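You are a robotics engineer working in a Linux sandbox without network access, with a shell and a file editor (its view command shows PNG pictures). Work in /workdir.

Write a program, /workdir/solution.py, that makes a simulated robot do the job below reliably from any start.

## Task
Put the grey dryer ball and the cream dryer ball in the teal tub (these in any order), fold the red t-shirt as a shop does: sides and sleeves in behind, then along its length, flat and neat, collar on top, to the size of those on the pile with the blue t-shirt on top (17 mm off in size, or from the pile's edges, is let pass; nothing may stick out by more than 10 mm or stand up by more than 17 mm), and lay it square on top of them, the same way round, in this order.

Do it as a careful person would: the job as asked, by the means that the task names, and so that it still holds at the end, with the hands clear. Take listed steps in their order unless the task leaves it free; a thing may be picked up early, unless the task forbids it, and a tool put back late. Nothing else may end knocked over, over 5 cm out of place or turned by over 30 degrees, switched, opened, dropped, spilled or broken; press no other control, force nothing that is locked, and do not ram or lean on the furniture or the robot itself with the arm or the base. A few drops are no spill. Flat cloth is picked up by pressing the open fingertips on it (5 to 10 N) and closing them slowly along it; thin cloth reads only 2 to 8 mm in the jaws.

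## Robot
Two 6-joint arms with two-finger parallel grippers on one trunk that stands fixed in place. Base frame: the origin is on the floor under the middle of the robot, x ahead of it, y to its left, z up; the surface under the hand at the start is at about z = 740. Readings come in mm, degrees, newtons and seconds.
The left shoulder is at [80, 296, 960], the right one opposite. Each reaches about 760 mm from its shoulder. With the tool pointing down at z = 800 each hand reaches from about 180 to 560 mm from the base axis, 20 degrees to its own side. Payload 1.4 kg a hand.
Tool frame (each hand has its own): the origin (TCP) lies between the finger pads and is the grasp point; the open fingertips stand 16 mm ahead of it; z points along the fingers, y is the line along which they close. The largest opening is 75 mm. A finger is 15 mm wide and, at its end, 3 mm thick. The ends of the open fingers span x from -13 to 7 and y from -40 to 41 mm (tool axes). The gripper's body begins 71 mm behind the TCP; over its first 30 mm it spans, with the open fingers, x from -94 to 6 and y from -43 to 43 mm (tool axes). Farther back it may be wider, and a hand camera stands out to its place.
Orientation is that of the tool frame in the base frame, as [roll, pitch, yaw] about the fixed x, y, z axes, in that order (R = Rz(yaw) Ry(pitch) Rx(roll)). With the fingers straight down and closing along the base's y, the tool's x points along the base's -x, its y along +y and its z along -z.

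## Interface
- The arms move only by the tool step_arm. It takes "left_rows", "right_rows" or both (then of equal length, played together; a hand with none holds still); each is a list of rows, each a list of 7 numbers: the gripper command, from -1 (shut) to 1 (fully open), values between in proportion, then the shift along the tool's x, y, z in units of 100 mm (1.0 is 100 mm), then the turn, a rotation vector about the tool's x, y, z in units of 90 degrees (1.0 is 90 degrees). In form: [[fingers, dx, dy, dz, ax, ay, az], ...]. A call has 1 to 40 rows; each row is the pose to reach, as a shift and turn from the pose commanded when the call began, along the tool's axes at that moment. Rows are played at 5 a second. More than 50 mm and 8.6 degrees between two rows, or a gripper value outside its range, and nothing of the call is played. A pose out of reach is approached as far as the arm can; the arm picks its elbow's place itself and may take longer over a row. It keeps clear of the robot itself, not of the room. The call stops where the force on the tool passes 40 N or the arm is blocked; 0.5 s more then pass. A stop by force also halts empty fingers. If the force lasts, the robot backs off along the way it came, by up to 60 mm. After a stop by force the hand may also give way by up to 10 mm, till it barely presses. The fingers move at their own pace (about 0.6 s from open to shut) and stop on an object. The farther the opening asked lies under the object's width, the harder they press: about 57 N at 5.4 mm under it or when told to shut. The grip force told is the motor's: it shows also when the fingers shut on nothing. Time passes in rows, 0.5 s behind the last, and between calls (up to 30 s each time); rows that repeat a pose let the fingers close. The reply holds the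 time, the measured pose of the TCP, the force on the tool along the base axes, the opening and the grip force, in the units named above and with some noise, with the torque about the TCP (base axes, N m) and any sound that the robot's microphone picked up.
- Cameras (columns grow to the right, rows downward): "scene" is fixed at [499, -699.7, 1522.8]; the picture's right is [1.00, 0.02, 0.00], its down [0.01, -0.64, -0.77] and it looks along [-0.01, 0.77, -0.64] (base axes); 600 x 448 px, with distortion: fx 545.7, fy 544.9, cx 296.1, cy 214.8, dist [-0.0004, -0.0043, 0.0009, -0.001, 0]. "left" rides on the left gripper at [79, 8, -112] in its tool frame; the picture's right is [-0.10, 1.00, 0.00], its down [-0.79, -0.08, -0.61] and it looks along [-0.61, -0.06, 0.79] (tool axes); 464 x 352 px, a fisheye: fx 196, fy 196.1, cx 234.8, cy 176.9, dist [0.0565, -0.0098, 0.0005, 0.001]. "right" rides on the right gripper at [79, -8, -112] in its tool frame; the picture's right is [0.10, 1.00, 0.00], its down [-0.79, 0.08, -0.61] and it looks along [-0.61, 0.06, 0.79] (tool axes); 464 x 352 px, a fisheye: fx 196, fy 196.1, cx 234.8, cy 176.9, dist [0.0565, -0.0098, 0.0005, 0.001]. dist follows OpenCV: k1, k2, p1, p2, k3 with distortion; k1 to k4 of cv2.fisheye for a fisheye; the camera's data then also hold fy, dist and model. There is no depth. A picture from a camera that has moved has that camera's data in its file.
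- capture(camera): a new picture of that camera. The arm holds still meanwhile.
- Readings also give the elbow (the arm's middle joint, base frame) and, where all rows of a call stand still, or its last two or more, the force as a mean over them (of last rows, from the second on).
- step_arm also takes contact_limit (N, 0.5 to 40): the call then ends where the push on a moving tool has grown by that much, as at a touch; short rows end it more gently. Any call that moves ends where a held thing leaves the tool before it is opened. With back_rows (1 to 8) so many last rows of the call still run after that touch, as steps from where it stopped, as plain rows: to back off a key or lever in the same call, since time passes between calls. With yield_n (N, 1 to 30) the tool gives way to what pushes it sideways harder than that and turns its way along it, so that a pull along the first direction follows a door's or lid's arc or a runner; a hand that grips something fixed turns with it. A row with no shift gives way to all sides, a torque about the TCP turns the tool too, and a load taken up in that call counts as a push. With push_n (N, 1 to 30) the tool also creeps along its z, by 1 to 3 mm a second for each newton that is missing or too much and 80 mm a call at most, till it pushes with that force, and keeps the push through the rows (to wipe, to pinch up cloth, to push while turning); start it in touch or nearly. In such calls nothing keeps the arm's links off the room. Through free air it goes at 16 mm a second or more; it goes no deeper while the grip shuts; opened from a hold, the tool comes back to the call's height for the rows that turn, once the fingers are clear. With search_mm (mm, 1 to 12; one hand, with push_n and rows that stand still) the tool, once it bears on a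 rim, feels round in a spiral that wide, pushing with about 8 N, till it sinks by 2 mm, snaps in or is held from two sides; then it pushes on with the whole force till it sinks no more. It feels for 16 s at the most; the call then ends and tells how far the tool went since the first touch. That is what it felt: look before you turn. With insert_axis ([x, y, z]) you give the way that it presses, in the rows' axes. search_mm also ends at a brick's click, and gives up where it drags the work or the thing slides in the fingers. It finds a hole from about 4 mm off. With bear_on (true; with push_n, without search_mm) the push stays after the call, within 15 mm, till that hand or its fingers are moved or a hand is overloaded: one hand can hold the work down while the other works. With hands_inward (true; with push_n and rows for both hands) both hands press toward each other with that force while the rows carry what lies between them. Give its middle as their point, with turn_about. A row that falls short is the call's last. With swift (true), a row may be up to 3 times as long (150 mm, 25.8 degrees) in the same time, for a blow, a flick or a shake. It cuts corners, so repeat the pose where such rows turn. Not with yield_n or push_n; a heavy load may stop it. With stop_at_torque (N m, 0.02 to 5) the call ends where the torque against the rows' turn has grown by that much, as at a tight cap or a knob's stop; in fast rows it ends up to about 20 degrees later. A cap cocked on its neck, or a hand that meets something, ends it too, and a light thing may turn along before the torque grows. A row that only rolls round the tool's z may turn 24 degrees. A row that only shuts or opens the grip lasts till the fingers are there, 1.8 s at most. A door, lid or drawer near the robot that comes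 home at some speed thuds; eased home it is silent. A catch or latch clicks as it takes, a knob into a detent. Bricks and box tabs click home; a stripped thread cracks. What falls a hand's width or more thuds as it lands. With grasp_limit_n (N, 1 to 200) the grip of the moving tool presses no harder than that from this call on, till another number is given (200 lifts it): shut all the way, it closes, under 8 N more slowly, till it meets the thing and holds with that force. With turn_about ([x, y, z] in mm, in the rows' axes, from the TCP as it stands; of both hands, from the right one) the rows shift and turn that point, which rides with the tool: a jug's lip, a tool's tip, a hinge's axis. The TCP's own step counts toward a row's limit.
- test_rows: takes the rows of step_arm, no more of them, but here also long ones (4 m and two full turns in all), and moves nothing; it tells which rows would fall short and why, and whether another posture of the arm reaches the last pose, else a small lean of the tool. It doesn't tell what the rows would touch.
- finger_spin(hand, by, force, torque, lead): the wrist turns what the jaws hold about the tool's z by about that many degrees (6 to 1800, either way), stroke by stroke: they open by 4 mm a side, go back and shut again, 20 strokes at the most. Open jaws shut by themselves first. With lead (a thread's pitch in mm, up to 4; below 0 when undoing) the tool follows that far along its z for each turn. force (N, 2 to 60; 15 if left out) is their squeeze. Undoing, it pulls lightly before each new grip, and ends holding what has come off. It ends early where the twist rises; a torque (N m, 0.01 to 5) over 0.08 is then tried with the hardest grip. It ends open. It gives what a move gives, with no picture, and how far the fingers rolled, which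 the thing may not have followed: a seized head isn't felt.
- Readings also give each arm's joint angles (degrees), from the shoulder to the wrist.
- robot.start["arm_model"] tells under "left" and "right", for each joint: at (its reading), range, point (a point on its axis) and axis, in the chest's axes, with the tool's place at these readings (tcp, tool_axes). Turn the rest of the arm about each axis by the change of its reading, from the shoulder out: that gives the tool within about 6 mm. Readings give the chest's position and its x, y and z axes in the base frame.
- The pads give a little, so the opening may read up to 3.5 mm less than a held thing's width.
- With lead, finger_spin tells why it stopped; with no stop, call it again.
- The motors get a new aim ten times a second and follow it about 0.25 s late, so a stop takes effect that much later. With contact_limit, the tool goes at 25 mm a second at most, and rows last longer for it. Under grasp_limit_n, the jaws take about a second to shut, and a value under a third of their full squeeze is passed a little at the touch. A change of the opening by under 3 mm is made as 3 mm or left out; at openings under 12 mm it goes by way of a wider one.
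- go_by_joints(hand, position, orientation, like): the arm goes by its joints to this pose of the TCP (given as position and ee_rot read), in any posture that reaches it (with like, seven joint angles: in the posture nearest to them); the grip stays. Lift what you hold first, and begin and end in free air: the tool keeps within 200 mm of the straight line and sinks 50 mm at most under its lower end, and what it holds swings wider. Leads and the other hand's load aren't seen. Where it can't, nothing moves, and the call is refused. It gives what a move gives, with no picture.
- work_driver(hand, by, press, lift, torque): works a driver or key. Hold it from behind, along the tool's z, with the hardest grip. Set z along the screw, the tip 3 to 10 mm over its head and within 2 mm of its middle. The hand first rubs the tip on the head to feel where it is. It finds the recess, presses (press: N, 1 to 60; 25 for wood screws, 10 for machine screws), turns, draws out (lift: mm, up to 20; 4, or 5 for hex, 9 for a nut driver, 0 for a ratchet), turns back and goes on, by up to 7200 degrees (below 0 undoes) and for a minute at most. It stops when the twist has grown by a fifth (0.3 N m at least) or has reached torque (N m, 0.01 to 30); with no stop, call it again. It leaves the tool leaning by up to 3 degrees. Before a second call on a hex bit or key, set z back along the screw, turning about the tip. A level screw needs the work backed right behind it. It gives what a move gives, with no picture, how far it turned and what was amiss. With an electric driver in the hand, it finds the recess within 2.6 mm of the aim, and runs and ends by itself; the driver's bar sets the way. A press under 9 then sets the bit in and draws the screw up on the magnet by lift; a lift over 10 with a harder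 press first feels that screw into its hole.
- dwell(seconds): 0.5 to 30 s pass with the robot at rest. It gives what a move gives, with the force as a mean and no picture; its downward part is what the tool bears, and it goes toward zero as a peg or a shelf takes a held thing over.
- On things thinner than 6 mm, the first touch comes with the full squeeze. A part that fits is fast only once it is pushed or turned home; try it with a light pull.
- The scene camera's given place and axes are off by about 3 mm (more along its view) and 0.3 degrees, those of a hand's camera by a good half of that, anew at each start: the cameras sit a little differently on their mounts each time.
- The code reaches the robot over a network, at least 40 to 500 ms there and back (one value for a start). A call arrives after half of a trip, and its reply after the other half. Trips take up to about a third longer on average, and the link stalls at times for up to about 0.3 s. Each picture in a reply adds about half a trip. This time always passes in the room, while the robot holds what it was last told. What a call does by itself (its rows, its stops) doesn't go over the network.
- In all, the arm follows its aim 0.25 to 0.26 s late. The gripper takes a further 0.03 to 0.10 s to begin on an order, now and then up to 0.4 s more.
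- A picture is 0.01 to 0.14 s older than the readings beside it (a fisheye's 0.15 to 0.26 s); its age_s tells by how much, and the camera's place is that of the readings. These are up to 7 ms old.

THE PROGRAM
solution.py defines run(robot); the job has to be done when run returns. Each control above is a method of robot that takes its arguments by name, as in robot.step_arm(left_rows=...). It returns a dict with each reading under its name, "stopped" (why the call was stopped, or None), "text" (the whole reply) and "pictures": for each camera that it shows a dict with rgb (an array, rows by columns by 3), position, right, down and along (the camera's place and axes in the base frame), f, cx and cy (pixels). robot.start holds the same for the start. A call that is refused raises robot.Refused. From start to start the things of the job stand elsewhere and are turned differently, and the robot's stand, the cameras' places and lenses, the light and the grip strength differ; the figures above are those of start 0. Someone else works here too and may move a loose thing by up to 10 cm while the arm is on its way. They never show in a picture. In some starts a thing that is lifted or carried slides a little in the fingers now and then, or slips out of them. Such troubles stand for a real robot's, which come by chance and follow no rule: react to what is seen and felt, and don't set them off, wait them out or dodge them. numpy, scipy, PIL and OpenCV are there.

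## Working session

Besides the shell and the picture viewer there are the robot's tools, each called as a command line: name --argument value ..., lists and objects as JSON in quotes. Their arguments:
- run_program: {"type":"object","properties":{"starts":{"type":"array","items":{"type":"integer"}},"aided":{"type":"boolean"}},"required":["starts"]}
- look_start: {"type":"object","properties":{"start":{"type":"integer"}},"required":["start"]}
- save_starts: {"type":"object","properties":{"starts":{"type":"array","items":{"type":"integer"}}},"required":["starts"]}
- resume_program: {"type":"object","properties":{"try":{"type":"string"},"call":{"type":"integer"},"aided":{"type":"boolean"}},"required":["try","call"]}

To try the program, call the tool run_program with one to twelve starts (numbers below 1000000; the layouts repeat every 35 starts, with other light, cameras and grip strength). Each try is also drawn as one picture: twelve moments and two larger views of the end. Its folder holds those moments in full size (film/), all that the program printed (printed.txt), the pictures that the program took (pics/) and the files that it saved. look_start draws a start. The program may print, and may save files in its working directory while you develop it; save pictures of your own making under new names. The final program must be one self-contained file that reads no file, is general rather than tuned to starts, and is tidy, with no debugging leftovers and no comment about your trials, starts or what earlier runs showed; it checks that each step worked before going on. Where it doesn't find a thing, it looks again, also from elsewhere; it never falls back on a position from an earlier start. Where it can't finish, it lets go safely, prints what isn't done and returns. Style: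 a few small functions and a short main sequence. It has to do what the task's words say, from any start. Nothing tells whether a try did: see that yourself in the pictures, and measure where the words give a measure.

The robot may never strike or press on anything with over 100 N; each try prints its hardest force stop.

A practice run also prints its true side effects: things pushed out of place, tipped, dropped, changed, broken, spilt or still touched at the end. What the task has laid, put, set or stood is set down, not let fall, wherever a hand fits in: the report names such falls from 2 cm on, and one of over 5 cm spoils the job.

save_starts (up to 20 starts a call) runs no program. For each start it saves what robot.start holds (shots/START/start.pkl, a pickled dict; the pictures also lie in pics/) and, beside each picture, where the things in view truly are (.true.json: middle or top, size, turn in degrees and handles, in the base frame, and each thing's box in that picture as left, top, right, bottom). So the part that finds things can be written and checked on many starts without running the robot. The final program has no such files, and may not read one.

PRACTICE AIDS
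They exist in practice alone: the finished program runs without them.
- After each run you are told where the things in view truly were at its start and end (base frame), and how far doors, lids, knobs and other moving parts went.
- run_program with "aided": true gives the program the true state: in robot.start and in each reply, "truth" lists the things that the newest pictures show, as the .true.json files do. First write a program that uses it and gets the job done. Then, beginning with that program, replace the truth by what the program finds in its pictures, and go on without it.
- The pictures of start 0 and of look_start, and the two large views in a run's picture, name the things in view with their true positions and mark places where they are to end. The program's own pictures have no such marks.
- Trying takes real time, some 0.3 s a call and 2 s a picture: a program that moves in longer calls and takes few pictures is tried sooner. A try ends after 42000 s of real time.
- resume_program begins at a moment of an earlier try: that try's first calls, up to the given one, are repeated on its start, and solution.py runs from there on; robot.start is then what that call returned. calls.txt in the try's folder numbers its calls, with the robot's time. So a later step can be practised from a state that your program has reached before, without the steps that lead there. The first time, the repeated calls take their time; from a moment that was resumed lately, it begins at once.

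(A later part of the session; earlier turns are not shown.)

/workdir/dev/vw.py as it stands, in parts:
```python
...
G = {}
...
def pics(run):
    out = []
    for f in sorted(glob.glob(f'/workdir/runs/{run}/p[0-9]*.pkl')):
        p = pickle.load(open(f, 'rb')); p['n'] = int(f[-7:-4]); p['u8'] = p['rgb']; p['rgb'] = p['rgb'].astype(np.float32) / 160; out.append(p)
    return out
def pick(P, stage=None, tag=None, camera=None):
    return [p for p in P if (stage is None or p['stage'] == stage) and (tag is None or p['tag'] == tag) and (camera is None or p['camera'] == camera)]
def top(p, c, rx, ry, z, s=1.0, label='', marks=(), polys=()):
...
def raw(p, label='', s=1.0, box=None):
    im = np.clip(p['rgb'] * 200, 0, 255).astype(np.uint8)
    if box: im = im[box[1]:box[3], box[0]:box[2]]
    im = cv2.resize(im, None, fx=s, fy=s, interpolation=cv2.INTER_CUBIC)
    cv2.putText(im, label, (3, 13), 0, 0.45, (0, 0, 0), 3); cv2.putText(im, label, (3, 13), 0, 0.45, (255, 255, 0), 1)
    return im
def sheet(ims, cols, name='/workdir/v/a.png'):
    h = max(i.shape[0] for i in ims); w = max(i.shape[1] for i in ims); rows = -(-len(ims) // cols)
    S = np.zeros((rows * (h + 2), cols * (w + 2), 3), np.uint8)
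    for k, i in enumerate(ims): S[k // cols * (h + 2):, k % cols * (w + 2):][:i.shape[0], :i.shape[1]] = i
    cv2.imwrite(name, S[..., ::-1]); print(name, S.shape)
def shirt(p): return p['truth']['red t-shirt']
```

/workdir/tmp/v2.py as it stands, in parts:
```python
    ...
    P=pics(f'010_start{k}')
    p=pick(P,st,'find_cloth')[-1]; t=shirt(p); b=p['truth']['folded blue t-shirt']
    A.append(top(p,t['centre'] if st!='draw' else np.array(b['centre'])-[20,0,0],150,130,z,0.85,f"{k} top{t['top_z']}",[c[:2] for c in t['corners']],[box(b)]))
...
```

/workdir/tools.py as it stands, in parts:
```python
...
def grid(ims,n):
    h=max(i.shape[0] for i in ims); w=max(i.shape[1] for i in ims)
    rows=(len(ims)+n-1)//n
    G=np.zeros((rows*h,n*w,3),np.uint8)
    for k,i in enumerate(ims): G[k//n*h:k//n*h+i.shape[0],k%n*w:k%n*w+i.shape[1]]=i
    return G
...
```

View /workdir/v/a.png

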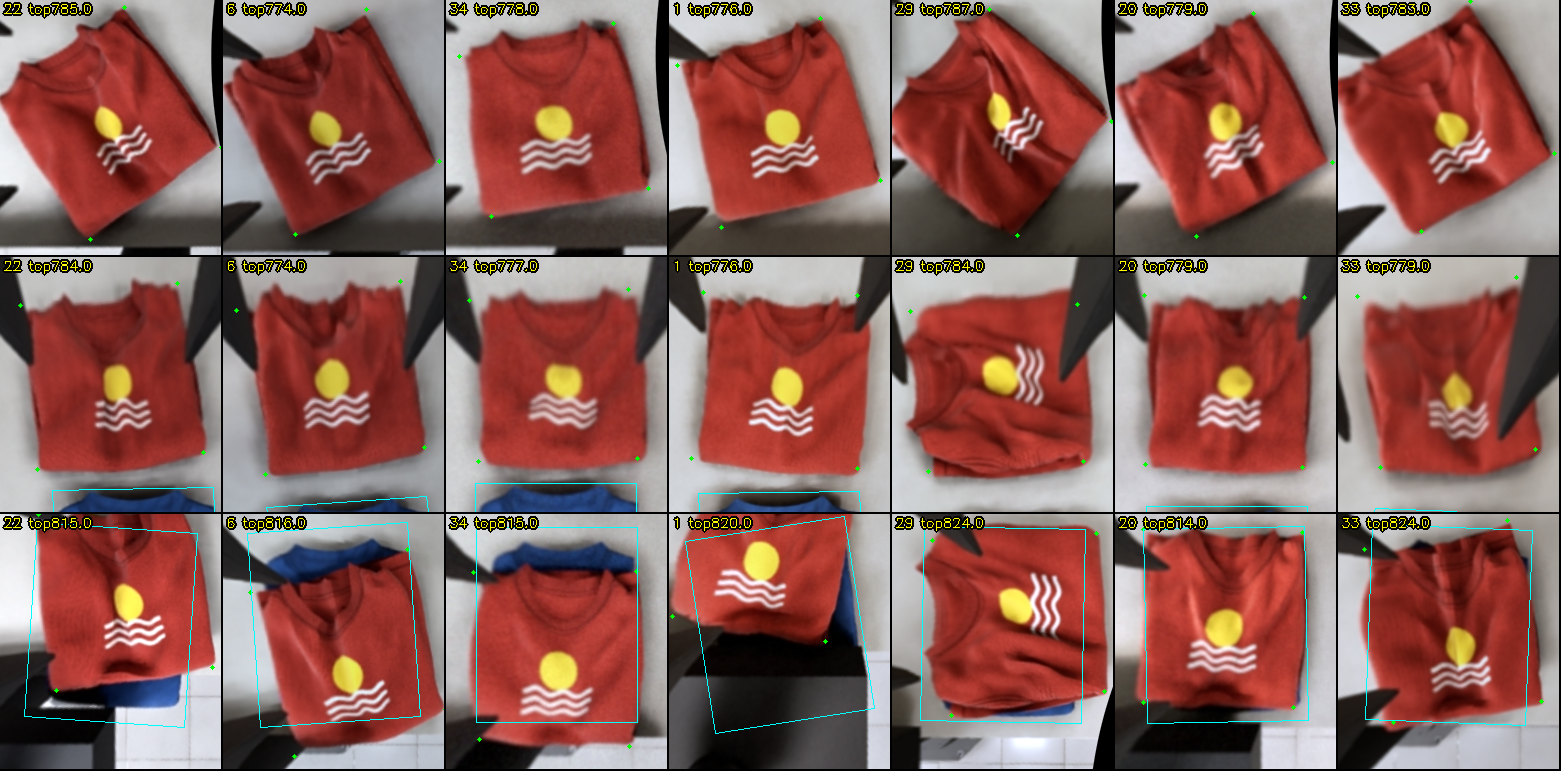

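View /workdir/v/b.png

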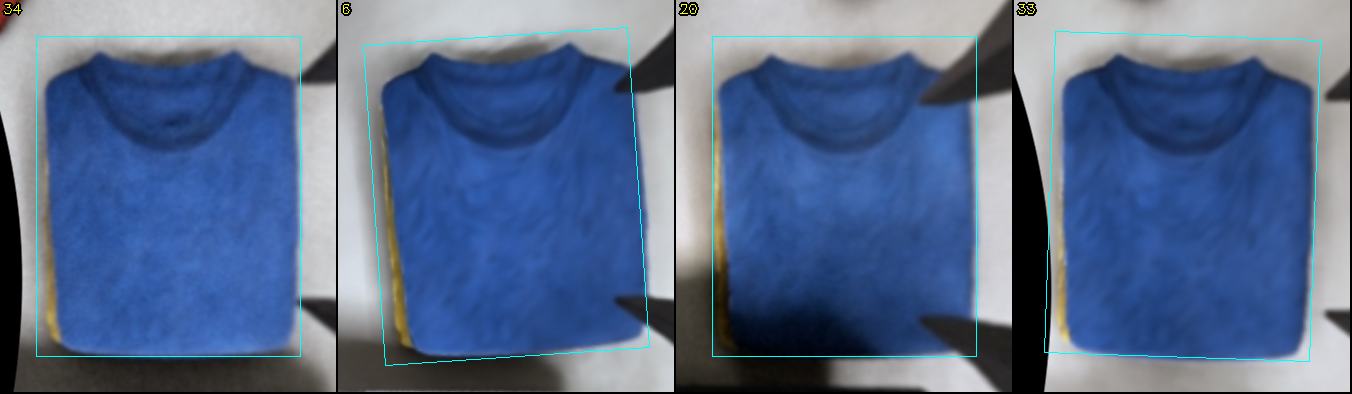

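```bash
cd /workdir && for k in 34 14 17 6; do echo "--- $k"; sed -n '/== turn/,$p' runs/010_start$k/log.txt | grep -v -E "TRUTH|  pic|OUT OF" | cut -c1-190 | head -$([ $k = 34 ] && echo 30 || echo 8); done; grep -c . runs/010_start34/calls.txt; sed -n '/== turn/,/== behind/p' runs/010_start14/log.txt | grep "OUT OF" | head -3
```

```text
--- 34
== turn [256.4|3758]
[259.8|3764] travel/play r at [314.7   1.8 794.7] err [-0.2  2.   1.7] rot [ 0.2  0.  -0.1] F [ 0.8 -0.1  1.3] w 75.0
[267.1|4665] slide/play r at [343.9   8.7 790.8] err [-1.7 -1.1 -2.2] rot [-0.3  0.5 -0.1] F [ 0.1 -1.4 -2.1] w 75.0
[272.6|4695] travel/play r at [357.2  22.8 929.1] err [-0.9 -2.1  0.8] rot [-0.1  0.1 -0.2] F [-2.4 -3.9 -1.2] w 75.0
  cloth [239.7   0.3   8.9] 438
== behind [272.6|4699]
[277.1|4719] travel/play r at [318.   12.8 794. ] err [-0.7  0.2  1. ] rot [ 0.3 -0.2 -0. ] F [-1.4 -1.   1.4] w 75.0
[282.2|5008] slide/play r at [ 555.2 -261.5  787.6] err [-3.9  0.6 -5.4] rot [0.6 0.8 0.1] F [ 5.9  0.9 -1.6] w 75.0
[284.2|5015] travel/play r at [ 490.  -271.9  929.8] err [-2.2 -2.5  2.3] rot [-0.2 -0.1 -0.1] F [-1.9 -0.7 -1.1] w 75.0
  cloth [ 477.6 -270.6    1.8] 510
== draw [284.2|5016]
[290.2|5030] travel/play l at [388.4  71.9 880. ] err [-1.7  2.7 -0. ] rot [ 0.1 -0.1  0.3] F [-3.1  2.  -0.7] w 74.6
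[294.1|5041] travel/play r at [ 490.4 -270.1  791.8] err [1.8 0.1 2.8] rot [-0.  -0.5  0.2] F [ 0.2 -1.2  1.5] w 36.0
  local right [-4.  -0.1  0. ] 142
[295.9|5100] pinch/play r at [ 482.  -270.1  742.1] err [-2.6  0.3 -1.9] rot [-0.   0.7  0. ] F [-0.8 -1.   6.8] w 35.9
[297.6|5198] pinch/play r at [ 504.4 -270.5  743.4] err [ 4.4 -1.  -0.6] rot [ 0.1 -0.8 -0.6] F [-2.2  0.7  4.6] w 3.1
  held {'right': array([26.4,  0.4])}
[300.0|5285] draw_onto/play r at [ 405.  -259.8  818.9] err [-2.7  0.7  0.9] rot [0.1 0.2 0.2] F [ 5.8  0.  -1.6] w 3.0
[302.9|5406] draw_onto/play r at [ 211.  -258.9  802.9] err [-3.1  0.2  2.9] rot [-0.1  0.2  0.1] F [ 1.3 -1.4 -0.2] w 2.9
[305.0|5508] draw_onto/play r at [ 239.7 -260.   862.7] err [-0.9 -0.7  0.3] rot [-0.1  0.1 -0.1] F [-3.2  0.7 -1.5] w 27.8
[310.7|5527] travel/play l at [269.8 449.  960.2] err [-0.2 -1.   0.2] rot [-0.2  0.3 -0.2] F [ 1.5 -0.4  0.4] w 74.6
[317.2|5541] travel/play r at [ 318.5 -260.6  930.4] err [ 0.4 -0.3  0.4] rot [ 0.1 -0.   0.1] F [ 1.5 -0.2 -2. ] w 74.6
  cloth [ 183.4 -263.7   -0.3] 446
== end [317.2|5543]
[322.9|5558] travel/play r at [ 269.2 -449.7  959.2] err [-0.8  0.3 -0.8] rot [0.2 0.3 0.2] F [ 0.1  0.4 -0.5] w 74.6
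--- 14
== turn [278.6|3711]
  TEXT travel/play ['right hand out of reach, approached as far as the arm can: row 13 (row 13: joint 4 at its end (1 is at the shoulder); short by 7.0 mm and 6.0 degrees)']
[282.5|3770] travel/play r at [388.7   3.  767. ] err [ 65.2   5.  -26. ] rot [-17.8 -20.2 -35.8] F [ 0.  -0.9  2.1] w 75.1
  TEXT slide/play ['right hand out of reach, approached as far as the arm can: row 1 (row 1: joint 4 at its end (1 is at the shoulder); short by 10.0 mm and 6.0 degrees)']
[283.4|3829] slide/play r at [383.6   2.1 762.5] err [-16.    4.1 -30.5] rot [   6.1  -31.5 -135.4] F [-1.   0.2  1.6] w 75.1
[286.9|3897] travel/play r at [399.7  -1.9 926.4] err [ 1.3 -1.  -2. ] rot [ 0.4  0.7 -0.2] F [5.  4.5 2.1] w 75.1
  cloth [343.4 119.4 -91. ] 382
== behind [286.9|3899]
--- 17
== turn [258.6|3524]
  TEXT travel/play ['right hand out of reach, approached as far as the arm can: row 13 (row 13: joint 4 at its end (1 is at the shoulder); short by 4.0 mm and 5.0 degrees)']
[262.6|3587] travel/play r at [378.5  19.4 763.9] err [ 47.3 -13.8 -29.1] rot [-15.9 -23.7 -37.2] F [-4.9 -3.8  0.8] w 74.9
  TEXT slide/play ['right hand out of reach, approached as far as the arm can: row 1 (row 1: joint 4 at its end (1 is at the shoulder); short by 9.0 mm and 6.0 degrees)']
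[263.7|3641] slide/play r at [373.4  18.6 761.4] err [ 17.2 -14.7 -31.6] rot [   8.7  -32.  -128.2] F [-1.  -0.8  1.8] w 74.9
[267.4|3692] travel/play r at [352.6  31.1 922.7] err [-0.5 -0.6 -5.5] rot [ 0.   1.6 -0.2] F [1.8 1.3 0.1] w 74.9
  cloth [348.  134.1 -89.2] 404
== behind [267.4|3693]
--- 6
== turn [279.2|3645]
[283.0|3651] travel/play r at [317.1 -20.  792. ] err [-0.9 -0.6 -1. ] rot [-0.1  0.1 -0. ] F [1.1 0.9 1.3] w 74.5
[290.1|4133] slide/play r at [345.  -23.6 793.6] err [-0.6 -4.2  0.6] rot [-0.6 -0.1 -0.3] F [-0.5 -1.2 -2.3] w 74.5
[295.7|4157] travel/play r at [345.1 -20.2 929.1] err [-0.5 -0.8 -0.9] rot [-0.1  0.2 -0.2] F [-0.8 -1.  -0.7] w 74.5
  cloth [231.1 -57.7  25. ] 562
== behind [295.7|4162]
[300.6|4184] travel/play r at [303.4 -22.4 794.8] err [-0.2  1.6  1.8] rot [ 0.1 -0.2  0.1] F [1.3 2.7 1.4] w 74.5
[305.8|4811] slide/play r at [ 555.4 -327.8  783.8] err [-1.9  1.8 -9.2] rot [0.5 1.2 0.4] F [ 0.4  0.6 -3.5] w 74.5
166
  OUT OF RANGE right [380.1   3.2 768. ] [  34.5   75.8   33.5   95.8   32.2 -113.9]
  OUT OF RANGE right [370.7   2.3 772.2] [  34.4   84.5   16.9  109.1   33.3 -121.7]
  OUT OF RANGE right [361.2   1.4 776.4] [  34.4   86.2   14.9  114.9   33.8 -129.5]
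```

```bash
cd /workdir && cat > tmp/v3.py <<'E'
import sys; sys.path.insert(0,'/workdir/dev')
from vw import *
A=[]
for k in (34,22,20,1):
    P=pics(f'010_start{k}')
    for p in pick(P,'draw','draw_onto'):
        b=p['truth']['folded blue t-shirt']
        c=G['project'](p,np.array(b['centre'])+[70,0,10]).astype(int); h=(130,95) if p['camera']=='scene' else (130,95)
        x0=int(np.clip(c[0]-h[0],0,p['rgb'].shape[1]-2*h[0])); y0=int(np.clip(c[1]-h[1],0,p['rgb'].shape[0]-2*h[1]))
        A.append(raw(p,f"{k} blue {b['centre'][:2]}",1.5,(x0,y0,x0+2*h[0],y0+2*h[1])))
sheet(A,4,'v/a.png')
E
python tmp/v3.py
```

```text
v/a.png (1148, 1568, 3)
```

View /workdir/v/a.png

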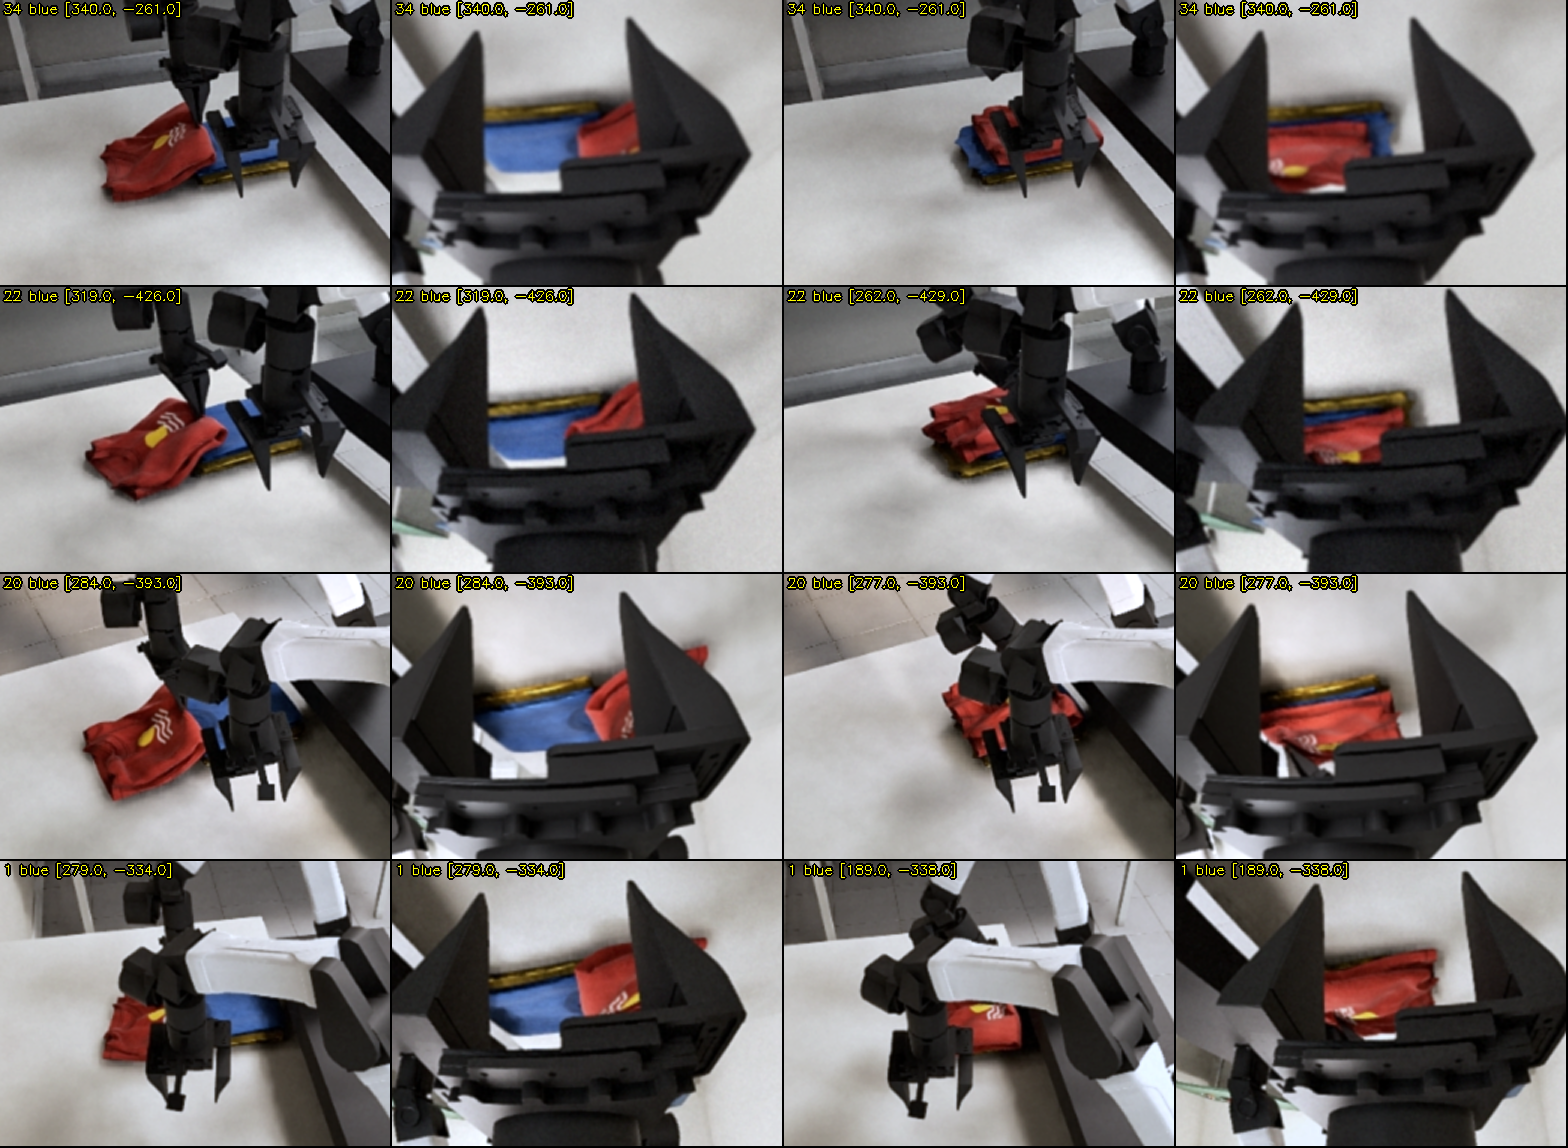

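```bash
cd /workdir && cat > tmp/v4.py <<'E'
import sys; sys.path.insert(0,'/workdir/dev')
from vw import *
A=[]
for k in (34,27,7,1,33):
    P=pics(f'010_start{k}')
    for st in ('side 1','side 2'):
        Q=pick(P,st,'pinch')
        if not Q: continue
        p=Q[1]; t=shirt(p); oc=np.array(t['own_corners'])[:,:2]
        c=oc[:2][np.argmax(abs(oc[:2,1]-t['centre'][1]))] if st=='side 1' else None
        side=-1 if p['camera']=='left' else 1
        c=oc[0] if side<0 else oc[1]
        A.append(top(p,c,80,80,743,1.6,f"{k} {st} {p['camera']}",[c]))
        A.append(raw(Q[3],'',0.56))
        print(k,st,c,t.get('neck'),[kk for kk in t.keys()][-3:])
sheet(A,6,'v/a.png')
E
python tmp/v4.py; sed -n '/== side 1/,$p' runs/010_start7/log.txt | grep -v -E "  pic|OUT OF" | cut -c1-190;  sed -n '/== side 1/,$p' runs/010_start0/log.txt | grep -v -E "  pic|OUT OF" | cut -c1-190
```

```text
34 side 1 [225. -87.] [659.0, 80.0, 742.0] ['own_corners', 'lies_open', 'neck']
34 side 2 [218. 127.] [648.0, 2.0, 742.0] ['own_corners', 'lies_open', 'neck']
27 side 1 [225.  96.] [659.0, -70.0, 742.0] ['own_corners', 'lies_open', 'neck']
27 side 2 [ 243. -142.] [660.0, 32.0, 742.0] ['own_corners', 'lies_open', 'neck']
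7 side 1 [224. -87.] [659.0, 80.0, 742.0] ['own_corners', 'lies_open', 'neck']
1 side 1 [ 235. -135.] [668.0, 32.0, 742.0] ['own_corners', 'lies_open', 'neck']
1 side 2 [238. 141.] [659.0, -24.0, 742.0] ['own_corners', 'lies_open', 'neck']
33 side 1 [235. 131.] [670.0, -34.0, 742.0] ['own_corners', 'lies_open', 'neck']
33 side 2 [ 242. -142.] [660.0, 31.0, 742.0] ['own_corners', 'lies_open', 'neck']
v/a.png (774, 1572, 3)
== side 1 [147.9|1308]
[152.7|1333] travel/play r at [ 553.2 -173.6  774.8] err [ -5.8   2.2 -11.2] rot [-0.2  1.7  0. ] F [10.   2.5 -0.5] w 30.1
[152.7|1333] travel/play l at [242.  -82.4 785.9] err [ 4.2  0.6 -0.1] rot [ 0.1 -0.4 -0. ] F [ 4.6 -5.3 -1.1] w 30.1
  local right [-14.9  -1.1   0. ] 150
  local left [14.2  0.4  0. ] 74
[154.3|1528] pinch/play r at [ 552.8 -172.1  771.1] err [ 8.8  4.8 30.1] rot [ 1.1 -3.   0.1] F [-9.1 -2.9 14.9] w 29.8
[154.3|1528] pinch/play l at [252.6 -85.  744.8] err [ 0.6 -2.3  3.8] rot [-0.2 -0.8 -0.2] F [-5.1  4.4  7.7] w 30.1
[155.8|1773] pinch/play r at [ 515.9 -163.3  741.3] err [-36.9  -6.2   0.3] rot [-0.9  8.   0.5] F [-7.3 -4.9  7.4] w 0.0
[155.8|1773] pinch/play l at [251.  -69.4 745.6] err [-1.5  0.6  4.6] rot [ 0.2 -0.2 -0.3] F [ 2.7 -5.3  5.3] w 2.2
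  held {'right': array([ 345.8, -231.2]), 'left': array([  16.6, -144.8])}
TROUBLE pinch
== side 1 [266.7|2869]
[272.1|2882] travel/play r at [ 549.7 -170.5  774.7] err [ -9.    1.6 -11.3] rot [0.  1.5 0.2] F [ 9.4  2.5 -1. ] w 29.4
[272.1|2882] travel/play l at [233.2 -66.1 784.5] err [-8.1  1.2 -1.5] rot [ 0.5  0.7 -0.8] F [ 6.  -7.3 -2.5] w 30.2
  local right [0. 0. 0.] 0
  local left [ 4.4 -0.5  0. ] 152
[274.7|2905] pinch/play r at [ 551.8 -169.3  749.7] err [-6.9  2.8  8.7] rot [0.1 0.3 0.3] F [-10.5  -2.2   8.9] w 29.4
[274.7|2905] pinch/play l at [237.5 -68.7 746.4] err [-8.1 -0.9  5.4] rot [-0.5  0.4 -0.6] F [-2.1  4.   6.5] w 30.2
[276.5|2956] pinch/play r at [ 540.9 -159.   741.9] err [-11.5  -4.8   0.9] rot [-0.5  1.7  0.2] F [-4.3 -5.2  6.8] w 0.0
[276.5|2956] pinch/play l at [229.5 -49.8 746.9] err [-8.5  3.9  5.9] rot [ 0.9  0.6 -0.9] F [ 1.8 -4.8  5.6] w 1.8
  held {'right': array([ 330. , -233.4]), 'left': array([   8. , -143.7])}
TROUBLE pinch
```

View /workdir/v/a.png

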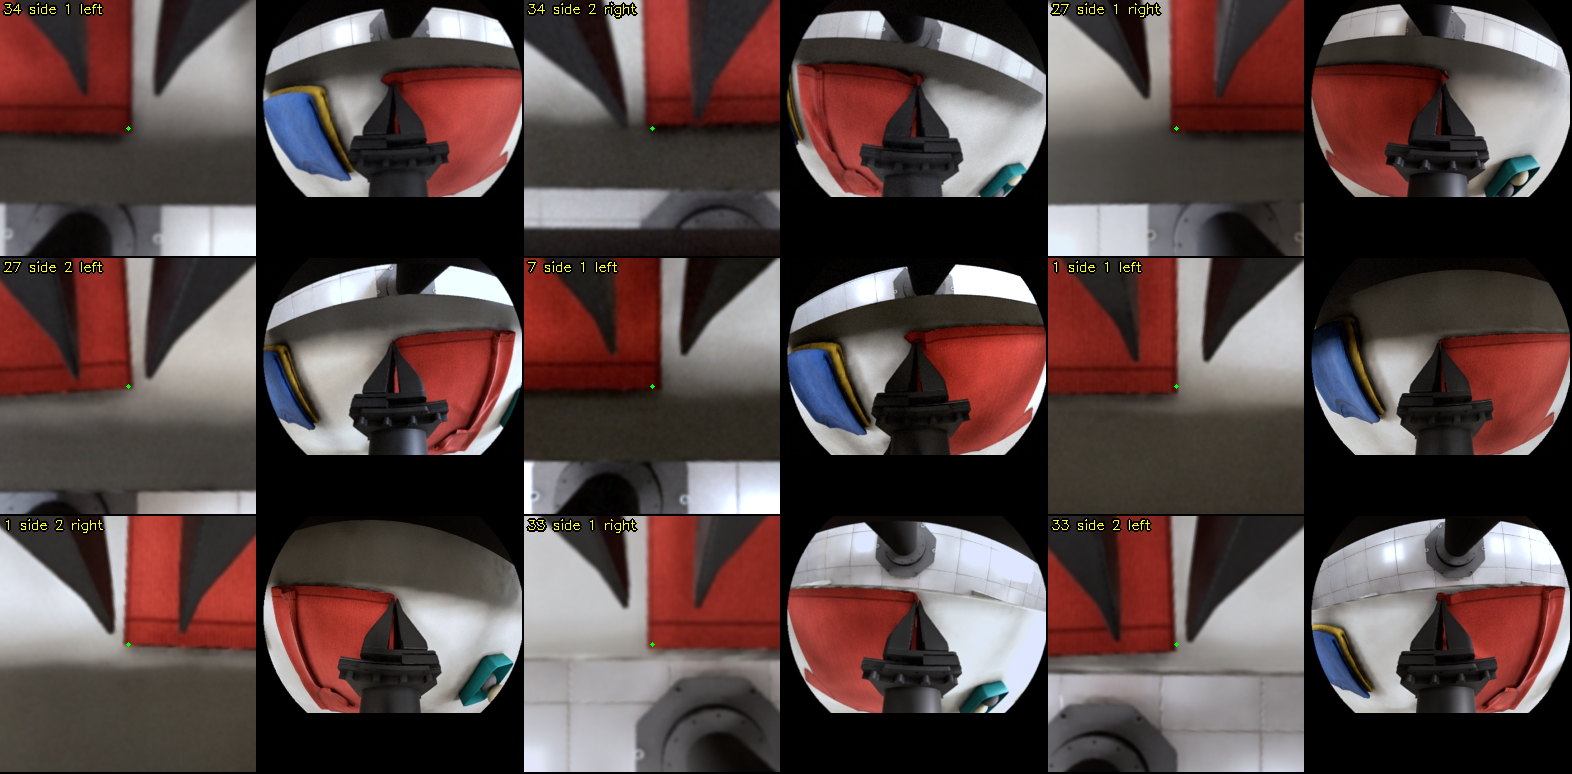

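```bash
cd /workdir && for k in 22 17 0; do echo "--- $k"; sed -n '/== balls/,/== flat/p' runs/010_start$k/log.txt | grep -v -E "  pic|OUT OF|park/|look_down" | sed -E 's/rot \[[^]]*\]//; s/ +/ /g' | cut -c1-150 | grep -v "travel/play" | head -$([ $k = 22 ] && echo 62 || echo 44); done
```

```text
--- 22
== balls [61.5|321]
 oblong teal [463.3 277.9 9.5] 152
 oblong teal [475.1 282.2 -0.6] 486
 ball [437. 164.5 765.5] 0.87
 ball [433. 161. 765.5] 0.9
[84.2|448] take_ball/play l at [432.6 160.5 755.2] err [-0.4 -0.5 0.7] F [0.8 0.3 1.9] w 75.0
[87.7|475] take_ball/play l at [432. 161.1 753.6] err [-1. 0.1 -0.9] F [-0.5 0.3 2.2] w 50.9
[90.6|496] carry_ball/play l at [512.3 283.8 814.5] err [-0.9 2. -0. ] F [-8.8 -0.1 -1. ] w 50.9
 oblong teal [427.4 283.6 -0.8] 282
[92.8|514] carry_ball/play l at [465.2 284.7 811.8] err [-0.1 1.6 -2.7] F [ 6.5 -0.4 -1. ] w 50.9
 oblong teal [470. 282. -0.6] 360
[94.9|531] carry_ball/play l at [506.7 283.5 816.3] err [-1.3 2. 1.8] F [-11.7 1.2 0.2] w 50.9
 oblong teal [423.4 283. -0.6] 278
[96.9|548] go/play l at [459.4 284.2 810.2] err [-2. 1.6 -4.3] F [ 7.6 0.8 -1.5] w 50.9
[98.7|567] go/play l at [462.6 284.7 763.3] err [1.1 2.1 0.8] F [ 0.6 -0.6 2. ] w 50.9
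[100.4|581] release_ball/play l at [461.8 284.1 762.9] err [0.4 1.5 0.4] F [-0.4 0. 1.7] w 62.8
[101.9|587] go/play l at [458.5 283.9 831.3] err [-3. 1.3 -1.2] F [ 3.2 0.9 -1.2] w 62.8
 oblong teal [473.3 282.5 -0.8] 486
 oblong teal [475. 285. -0.3] 480
 ball [466. 285.5 765.5] 0.97
 ball [175.5 264.5 765.5] 0.56
 ball [251. 150.5 765.5] 0.6
 ball [326.5 135. 765.5] 0.38
 ball [ 602.5 -392.5 765.5] 0.75
 ball [ 600. -393.5 765.5] 0.88
[132.5|798] take_ball/play r at [ 604.3 -394.3 757.2] err [ 0.6 -0.2 2.1] F [-4.7 1.1 1. ] w 75.0
[135.9|818] take_ball/play r at [ 606.3 -394.7 757.2] err [ 2.6 -0.5 2.1] F [-4.8 1.2 0.9] w 51.0
[141.0|1243] carry_ball/play r at [431.8 -0.6 774.8] err [ 0.9 -1.3 2.3] F [-1.5 -1.4 -0.5] w 51.0
[141.9|1252] go/play r at [431.4 -0.2 774.6] err [ 0.5 -0.9 2.1] F [-2.2 -3.1 1. ] w 51.0
[143.1|1369] go/play r at [431.6 1.6 762. ] err [0.7 0.9 3.4] F [0.9 0.6 2.7] w 51.0
[144.8|1513] release_ball/play r at [431.8 1.9 761.5] err [0.9 1.2 2.9] F [ 0.8 -0.8 1.2] w 63.0
[146.3|1521] go/play r at [427.9 -2.2 826.2] err [-0.5 -1. -2.2] F [ 2.3 2. -1.6] w 63.0
 ball [426. -14. 765.5] 0.99
[156.2|1569] take_ball/play l at [425. -13. 754.] err [-1.6 1.4 -0.6] F [-1.1 1.3 1.1] w 74.8
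[159.7|1687] take_ball/play l at [425.5 -12.8 750.7] err [-1.1 1.7 -3.8] F [-1.6 1.3 0. ] w 49.6
[163.9|1766] carry_ball/play l at [513. 286.4 816. ] err [0.1 1.6 1.5] F [-11. 1. -0.8] w 49.6
 oblong teal [428. 284.1 -0.7] 288
[166.2|1781] carry_ball/play l at [466.7 286.2 811.8] err [ 0.7 2.6 -2.7] F [ 9. 0.6 -1.6] w 49.6
 oblong teal [470.5 281.4 -0.3] 286
[168.3|1796] carry_ball/play l at [509.8 282.9 815.8] err [1.3 1.7 1.3] F [-7.3 1.7 -0.6] w 49.6
 oblong teal [424.8 282. -0.9] 284
[170.3|1812] go/play l at [461.9 283.3 811.2] err [-0.8 1.9 -3.3] F [ 9.3 0.6 -1.4] w 49.6
[172.0|1824] go/play l at [466.7 283.9 794.7] err [ 4. 2.5 32.2] F [ 2.7 -0.6 15.6] w 49.6
[174.6|1838] release_ball/play l at [466.4 284.9 797.8] err [ 3.6 3.6 35.3] F [0.6 0. 0.7] w 62.7
[176.1|1843] go/play l at [460.5 283.3 832.4] err [-2.3 1.9 -0.1] F [ 0.2 -0.3 -3.4] w 62.7
 oblong teal [473.7 282.6 -0.4] 482
 oblong teal [475. 285.1 -0.1] 482
 ball [455. 267.6 765.5] 0.76
 ball [473.5 305.6 765.5] 0.09
 ball [175.5 264.5 765.5] 0.55
 ball [253.5 150.5 765.5] 0.58
 ball [326.5 135. 765.5] 0.39
 ball [212. 299. 765.5] 0.44
 ball [421.5 108.5 765.5] 0.5
 ball [413.5 105.5 765.5] 0.48
 ball [ 422. -290.5 765.5] 0.38
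 ball [481. 388.5 765.5] 0.53
 ball [504. 528.5 765.5] 0.36
 ball [ 254.5 -251.5 765.5] 0.54
 ball [ 251. -261.5 765.5] 0.59
[232.8|2168] take_ball/play l at [ 250.9 -263.4 758.4] err [-1.8 2.9 2.6] F [-1.7 7.1 0.2] w 74.7
[238.3|2282] take_ball/play l at [ 249.6 -263.6 756.6] err [-3.1 2.8 0.8] F [ 0.6 -0.9 -1.2] w 0.0
--- 17
== balls [58.2|322]
 oblong teal [466.6 273. 0.7] 274
 oblong teal [470. 280.2 -0.2] 488
 ball [ 621.5 -362. 765.5] 0.82
 ball [ 619.5 -361.5 765.5] 0.88
[79.8|420] take_ball/play r at [ 623.9 -361. 757.2] err [-0. 0.9 1.7] F [-6.8 1.1 1.2] w 74.9
[83.3|441] take_ball/play r at [ 626. -362.2 757.3] err [ 2. -0.2 1.8] F [-6.6 0.1 0.7] w 50.4
[88.2|913] carry_ball/play r at [431.2 -0.3 774. ] err [ 0.3 -1. 1.4] F [-8.6 -7.4 -0.2] w 50.4
[89.0|923] go/play r at [431.9 0.7 774.2] err [ 1. -0. 1.7] F [-4.1 -3.8 0.5] w 50.4
[90.1|992] go/play r at [432.2 1. 759.9] err [1.3 0.3 1.3] F [-1.6 -1.5 2.2] w 50.4
[91.9|1111] release_ball/play r at [431.9 0.8 759.2] err [1. 0.1 0.6] F [0.8 0. 0.5] w 63.4
[93.6|1123] go/play r at [428.1 -1.7 825.9] err [-0.4 -0.5 -2.5] F [10.2 6.7 -0.8] w 63.4
 ball [434.5 -5.5 765.5] 0.99
[102.9|1174] take_ball/play l at [432.5 -7.1 756.3] err [-2.6 -1.1 1.8] F [-2.9 1.6 0.9] w 74.9
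[106.3|1196] take_ball/play l at [432.1 -6.1 754.3] err [-3. -0.1 -0.2] F [-5.9 4.7 1.1] w 49.9
[110.2|1305] carry_ball/play l at [507. 279.5 815.6] err [-0.9 -0.5 1.1] F [-11.2 -0.2 -1. ] w 49.9
 oblong teal [421.6 281.2 0. ] 278
[112.3|1324] carry_ball/play l at [459.9 281.9 810.8] err [ 0.3 0.7 -3.7] F [ 9. -0.7 -1. ] w 49.9
 oblong teal [468.5 281.2 0.1] 362
[114.4|1345] carry_ball/play l at [504.4 281.6 814.2] err [-2.1 0.3 -0.3] F [-7.8 -0.9 0.7] w 49.9
 oblong teal [418.2 281.7 0.2] 270
[116.3|1364] go/play l at [457. 282.5 811.4] err [ 0.8 0.7 -3.1] F [ 6.9 0.3 -0.9] w 49.9
[118.0|1375] go/play l at [456.9 282.1 763.3] err [0.7 0.3 0.8] F [0.4 0.8 2.9] w 49.9
[119.6|1388] release_ball/play l at [455.9 282.8 761.7] err [-0.3 1. -0.8] F [-0.5 -0.3 1.1] w 62.9
[121.1|1399] go/play l at [455.2 282.6 830. ] err [-1. 0.8 -2.5] F [-0.8 -0.5 -2.5] w 62.9
 oblong teal [469. 280.4 -0.3] 488
 oblong teal [469.7 282.9 -0.1] 484
 ball [450.2 274.4 765.5] 0.99
 ball [296.5 142. 765.5] 0.67
 ball [294.5 146. 765.5] 0.82
[139.4|1505] take_ball/play l at [293.9 145.8 755.3] err [-0.6 -0.2 0.8] F [ 0.1 -0.1 2.2] w 74.9
[142.7|1528] take_ball/play l at [293.3 147. 754.8] err [-1.2 1. 0.3] F [-0.4 -0.3 1.2] w 50.9
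[146.2|1552] carry_ball/play l at [507.6 283.1 817.4] err [-0.1 0.3 2.9] F [-7.2 0. 0.3] w 50.9
 oblong teal [422.8 281.7 0.2] 276
[148.2|1568] carry_ball/play l at [460.5 283.6 811.2] err [-0.3 1.8 -3.3] F [ 8.5 0.5 -0.8] w 50.9
 oblong teal [468.5 280.6 -0. ] 364
[150.3|1582] carry_ball/play l at [505.8 281.8 816.3] err [-0.6 1.2 1.8] F [-8.5 0.4 -0.2] w 50.9
 oblong teal [420.3 280.6 -0. ] 274
[152.1|1599] go/play l at [459.9 282.4 812.2] err [ 1.6 1.8 -2.3] F [ 5.5 -0.4 -0.6] w 50.9
[153.8|1610] go/play l at [464.3 282.4 804.7] err [ 6. 1.8 42.2] F [ 2.9 1.1 19.5] w 50.9
[155.5|1622] release_ball/play l at [455.9 282.4 760.7] err [-2.4 1.8 -1.8] F [1.8 0.6 0.8] w 62.9
[157.0|1630] go/play l at [456.1 280.8 829.4] err [-2.2 0.2 -3.1] F [-4.8 0.7 -1.7] w 62.9
 oblong teal [468.2 280.9 -0.2] 488
 oblong teal [469.8 283.2 0.1] 484
--- 0
== balls [71.3|351]
 oblong teal [520.1 484.7 1.5] 212
 oblong teal [519.4 438. -1.3] 438
 oblong teal [519.9 436.8 -0.5] 486
 ball [387.5 328. 765.5] 0.92
 ball [387.5 317. 765.5] 0.91
[93.4|492] take_ball/play l at [387.1 317.3 755.3] err [-0.4 0.3 0.8] F [-0.2 -0.7 1.3] w 75.0
[96.8|514] take_ball/play l at [386.6 317.5 754.5] err [-0.9 0.5 0. ] F [0.6 1. 2.3] w 51.0
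[100.0|534] carry_ball/play l at [560.1 437.3 816.1] err [-0.5 0.8 1.2] F [-10.3 -3.8 -1.1] w 51.0
 oblong teal [483.3 438. -0.4] 284
[102.3|554] carry_ball/play l at [518.9 436.1 811.9] err [-3.5 -1.6 -2.7] F [-7. -1.9 -1.6] w 51.0
 oblong teal [516.3 437.8 -0.1] 312
[104.5|575] carry_ball/play l at [554.4 439.6 811.5] err [-2.6 1.8 -3.3] F [ 7.4 1.5 -1.5] w 51.0
 oblong teal [473.4 436.5 -0.5] 272
[106.4|589] go/play l at [512.4 437.4 811.5] err [-1.8 1.3 -3.3] F [ 6.4 1.6 -0.8] w 51.0
[108.2|606] go/play l at [512.8 437.5 764.4] err [-1.3 1.4 1.6] F [ 1. -0.6 1.3] w 51.0
[110.0|618] release_ball/play l at [512.3 437.3 763.2] err [-1.8 1.1 0.4] F [-2.2 -0.5 1.2] w 63.0
[111.6|627] go/play l at [504.7 436.2 827.8] err [-2.1 0. -4.1] F [-2.1 -0.5 -1.8] w 63.0
 oblong teal [520.5 435.6 -0.8] 490
 oblong teal [519.9 435.7 -0.4] 486
 ball [518.4 432.7 765.5] 0.96
 ball [ 705.5 -190. 765.5] 0.83
 ball [ 708. -201. 765.5] 0.77
[130.0|753] take_ball/play r at [ 708.5 -198.6 743.9] err [ -7. 1.1 -13.7] F [ 5.8 1.6 -1.5] w 75.0
 TEXT take_ball/play ['stopped in row 1 (right hand): the held thing left the tool; the commanded pose is now the measured one']
[134.6|790] take_ball/play r at [ 743.5 -194.2 800.6] err [27.9 5.5 43. ] F [-0.9 0.2 0.5] w 0.0
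[136.2|801] release_ball/play r at [ 736.3 -196. 788.8] err [ -7.2 -1.8 -11.8] F [1. 0.8 1. ] w 74.6
[138.1|814] go/play r at [ 717.6 -199.7 864. ] err [-2.4 -1.5 5.1] F [-10.2 -1.6 -1.4] w 74.6
 ball [222.5 0.5 765.5] 0.51
 ball [ 326. -110.5 765.5] 0.52
 ball [ 208.5 -107. 765.5] 0.47
 ball [ 692.5 -223.5 765.5] 0.52
 ball [ 700. -201. 765.5] 0.76
 ball [ 702.5 -201. 765.5] 0.75
[168.4|996] take_ball/play r at [ 701.4 -203.6 737. ] err [ -8.3 -3.7 -20.3] F [ 1.7 1. -2.2] w 74.6
[174.0|1033] take_ball/play r at [ 733.2 -197.9 787.6] err [23.5 1.9 30.3] F [0.9 0.2 3.6] w 0.0
[176.2|1052] release_ball/play r at [ 714.3 -201.8 761.1] err [ 4.5 -1.9 3.8] F [-4.2 -0.7 3.6] w 75.0
[177.9|1061] go/play r at [ 694.3 -204.9 823.1] err [ 4.3 -2. 3.4] F [-12.7 -2.6 0.1] w 75.0
 ball [ 171. -496.5 765.5] 0.55
 ball [ 185. -398.5 765.5] 0.51
 ball [ 210.5 -306.5 765.5] 0.41
 ball [ 680.5 -219.5 765.5] 0.59
 ball [ 687.5 -219. 765.5] 0.81
[199.6|1179] take_ball/play r at [ 673.5 -216. 735.7] err [-20.4 2.2 -20.9] F [11. 1.1 -2.9] w 75.0
```

```bash
cd /workdir && cat > tmp/v5.py <<'E'
import sys; sys.path.insert(0,'/workdir/dev')
from vw import *
for k in (7,22,6,27,34,17,0,1,29,14,20,33):
    P=pics(f'010_start{k}'); out=[]
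    for name in ('grey dryer ball','cream dryer ball','teal tub','red t-shirt'):
        seq=[]
        for p in P:
            if p['stage'] not in ('calibrate','pile','balls','flat') or name not in p['truth']: continue
            c=np.array(p['truth'][name]['centre'],int)
            if name[0]=='r': c=np.array([p['truth'][name]['top_z'],0,0],int)
            if not seq or abs(c-seq[-1][1]).max()>(3 if name[0]!='r' else 2): seq.append((p['n'],c))
        out.append(name[:5]+' '+' '.join(f"{n}:{c[0]},{c[1]}" for n,c in seq if c[2]<790))
    print(k,' | '.join(out))
E
python tmp/v5.py
```

```text
7 grey  1:384,302 28:462,426 37:447,428 39:406,416 | cream 1:579,-287 35:422,-5 39:460,429 | teal  1:470,430 39:457,428 | red t 1:748,0
22 grey  1:432,159 28:463,284 | cream 1:599,-388 36:423,-10 | teal  1:470,280 | red t 1:748,0
6 grey  1:321,271 38:464,379 | cream 1:573,-299 26:424,-3 30:468,389 36:459,392 38:417,401 | teal  1:470,380 | red t 1:748,0
27 grey  1:372,171 29:511,281 | cream 1:623,-522 33:448,-4 36:435,283 | teal  1:470,280 | red t 1:748,0
34 grey  1:381,307 28:512,431 | cream 1:596,-221 33:424,-3 35:430,443 | teal  1:470,430 | red t 1:748,0
17 grey  1:296,147 37:516,272 | cream 1:619,-357 25:432,-3 29:452,274 37:437,276 | teal  1:470,280 | red t 1:748,0
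0 grey  1:389,312 30:520,431 49:512,432 50:520,431 51:529,431 | cream 1:704,-203 35:696,-204 41:681,-220 46:438,-18 | teal  1:520,430 | red t 1:748,0 46:773,0 48:769,0 55:766,0
1 grey  1:312,242 29:413,378 | cream 1:564,-354 35:427,-5 | teal  1:420,380 | red t 1:748,0
29 grey  1:380,117 35:467,232 | cream 1:545,-423 25:424,-1 29:410,243 | teal  1:420,230 | red t 1:748,0 26:758,0 38:753,0
14 grey  1:385,136 28:523,232 36:559,231 | cream 1:658,-459 34:428,6 36:474,230 | teal  1:520,230 | red t 1:748,0
20 grey  1:279,193 37:418,330 | cream 1:476,-408 25:435,4 29:392,328 37:367,328 | teal  1:420,330 | red t 1:748,0
33 grey  1:452,217 35:480,331 | cream 1:576,-381 25:431,-6 29:530,322 | teal  1:520,330 | red t 1:748,0
```

```bash
cd /workdir && cat > tmp/v6.py <<'E'
import sys; sys.path.insert(0,'/workdir/dev')
from vw import *
from scipy.optimize import least_squares
# pile outline in the true frame from many views, for several assumed heights
import matplotlib; matplotlib.use('Agg'); import matplotlib.pyplot as plt
fig,ax=plt.subplots(1,3,figsize=(16,6.5))
for k in (34,6,20,33,27,22,1,14,0,7,17,29):
    P=pics(f'010_start{k}')
    for p in pick(P,'pile','locate')[-1:]+pick(P,'behind','find_cloth')[:0]:
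        b=p['truth']['folded blue t-shirt']; fr=np.array([*b['centre'][:2],b['yaw']+90])
        for a,z in zip(ax,(762,769,776)):
            e=G['border'](p,'blue',fr,170,z); uw=G['local'](fr,e)
            a.plot(-uw[:,1],uw[:,0],'.',ms=0.6)
for a,z in zip(ax,(762,769,776)):
    a.plot([-94.5,94.5,94.5,-94.5,-94.5],[-114.5,-114.5,114.5,114.5,-114.5],'k',lw=.6); a.set_aspect('equal'); a.set_title(z); a.grid(); a.set_xlim(-110,110); a.set_ylim(-130,130)
plt.tight_layout(); plt.savefig('v/a.png',dpi=85)
E
python tmp/v6.py
```

```text
Traceback (most recent call last):
  File "/workdir/tmp/v6.py", line 5, in <module>
    import matplotlib; matplotlib.use('Agg'); import matplotlib.pyplot as plt
    ^^^^^^^^^^^^^^^^^
ModuleNotFoundError: No module named 'matplotlib'
```

```bash
cd /workdir && cat > tmp/v6.py <<'E'
import sys; sys.path.insert(0,'/workdir/dev')
from vw import *
S=[np.full((560,480,3),255,np.uint8) for _ in range(3)]
px=lambda uw:(int(240-2*uw[1]),int(280-2*uw[0]))
for k in (34,6,20,33,27,22,1,14,0,7,17,29):
    P=pics(f'010_start{k}')
    for p in pick(P,'pile','locate')[-1:]:
        b=p['truth']['folded blue t-shirt']; fr=np.array([*b['centre'][:2],b['yaw']+90])
        for a,z in zip(S,(762,769,776)):
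            e=G['border'](p,'blue',fr,170,z); uw=G['local'](fr,e)
            for m in uw: a[px(m)[::-1]]=(0,0,200)
    if k==29: Q=P
for a in S: cv2.rectangle(a,px((114.5,94.5)),px((-114.5,-94.5)),(255,0,0),1)
sheet(S+[raw(Q[i],str(Q[i]['n'])) for i in (24,25,36)],3)
E
python tmp/v6.py; sed -n '/== balls/,/== flat/p' runs/010_start29/log.txt | sed -E 's/ +/ /g' | cut -c1-150 | sed -n '14,30p'
```

```text
/workdir/v/a.png (1124, 1446, 3)
 ball [ 547.5 -428.5 765.5] 0.9
[75.5|386] take_ball/play r at [ 547.3 -428.7 755.2] err [-1.7 0.2 0.6] rot [ 0.1 0.6 -0. ] F [-5.2 2.6 1.4] w 74.9
[79.0|411] take_ball/play r at [ 548.6 -430.5 754. ] err [-0.4 -1.7 -0.6] rot [0. 0.1 0.2] F [-4. 1.7 0.5] w 50.8
[84.2|543] carry_ball/play r at [429.8 1.2 773.1] err [-1.1 0.5 0.6] rot [ 0.1 0.2 -0.2] F [-9.4 -6.5 1. ] w 50.8
[85.0|551] go/play r at [429.9 2.4 773.3] err [-1. 1.7 0.7] rot [ 0.2 0.2 -0.1] F [-4.6 -3. -0.5] w 50.8
[86.1|634] go/play r at [430.1 3.3 759.8] err [-0.8 2.6 1.3] rot [ 0.3 0. -0.1] F [3.1 2.9 0.4] w 50.8
[87.7|766] release_ball/play r at [428.7 1.6 757.4] err [-2.2 0.9 -1.2] rot [ 0. 0.4 -0.1] F [-3.6 -3.6 0.6] w 63.0
[89.1|776] go/play r at [426.5 -1.1 825.3] err [-1.9 0.1 -3.1] rot [-0.2 0.5 -0.2] F [-2.9 -2.5 -2.4] w 63.0
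[93.0|804] travel/play r at [ 270. -448.7 961.2] err [0. 1.3 1.2] rot [-0.2 0.3 0.3] F [ 2.5 -1.9 0.7] w 63.0
[96.6|823] travel/play l at [427.7 0.1 821.8] err [-1. -1. 1.3] rot [-0.1 0. 0.1] F [-6.4 5.2 -0.7] w 74.9
 pic 25 left take_ball balls
 ball [427. -3.5 765.5] 0.99
[98.5|839] take_ball/play l at [427. -3.4 757. ] err [-0.6 0.6 2.5] rot [-0.4 -0.2 0. ] F [ 0.7 -0.4 1.7] w 74.9
[101.8|1283] take_ball/play l at [427. -0.6 751.9] err [-0.5 3.4 -2.6] rot [ 0.6 -0.2 0.1] F [-1.2 1.6 1.8] w 50.0
[105.0|1527] carry_ball/play l at [457.5 232. 812.7] err [-3.3 1.3 -1.8] rot [ 0.2 0.6 -0. ] F [ 3.1 -0.4 -0.8] w 49.7
 pic 26 left stow_balls balls
 oblong teal [373.3 231.8 0. ] 274
```

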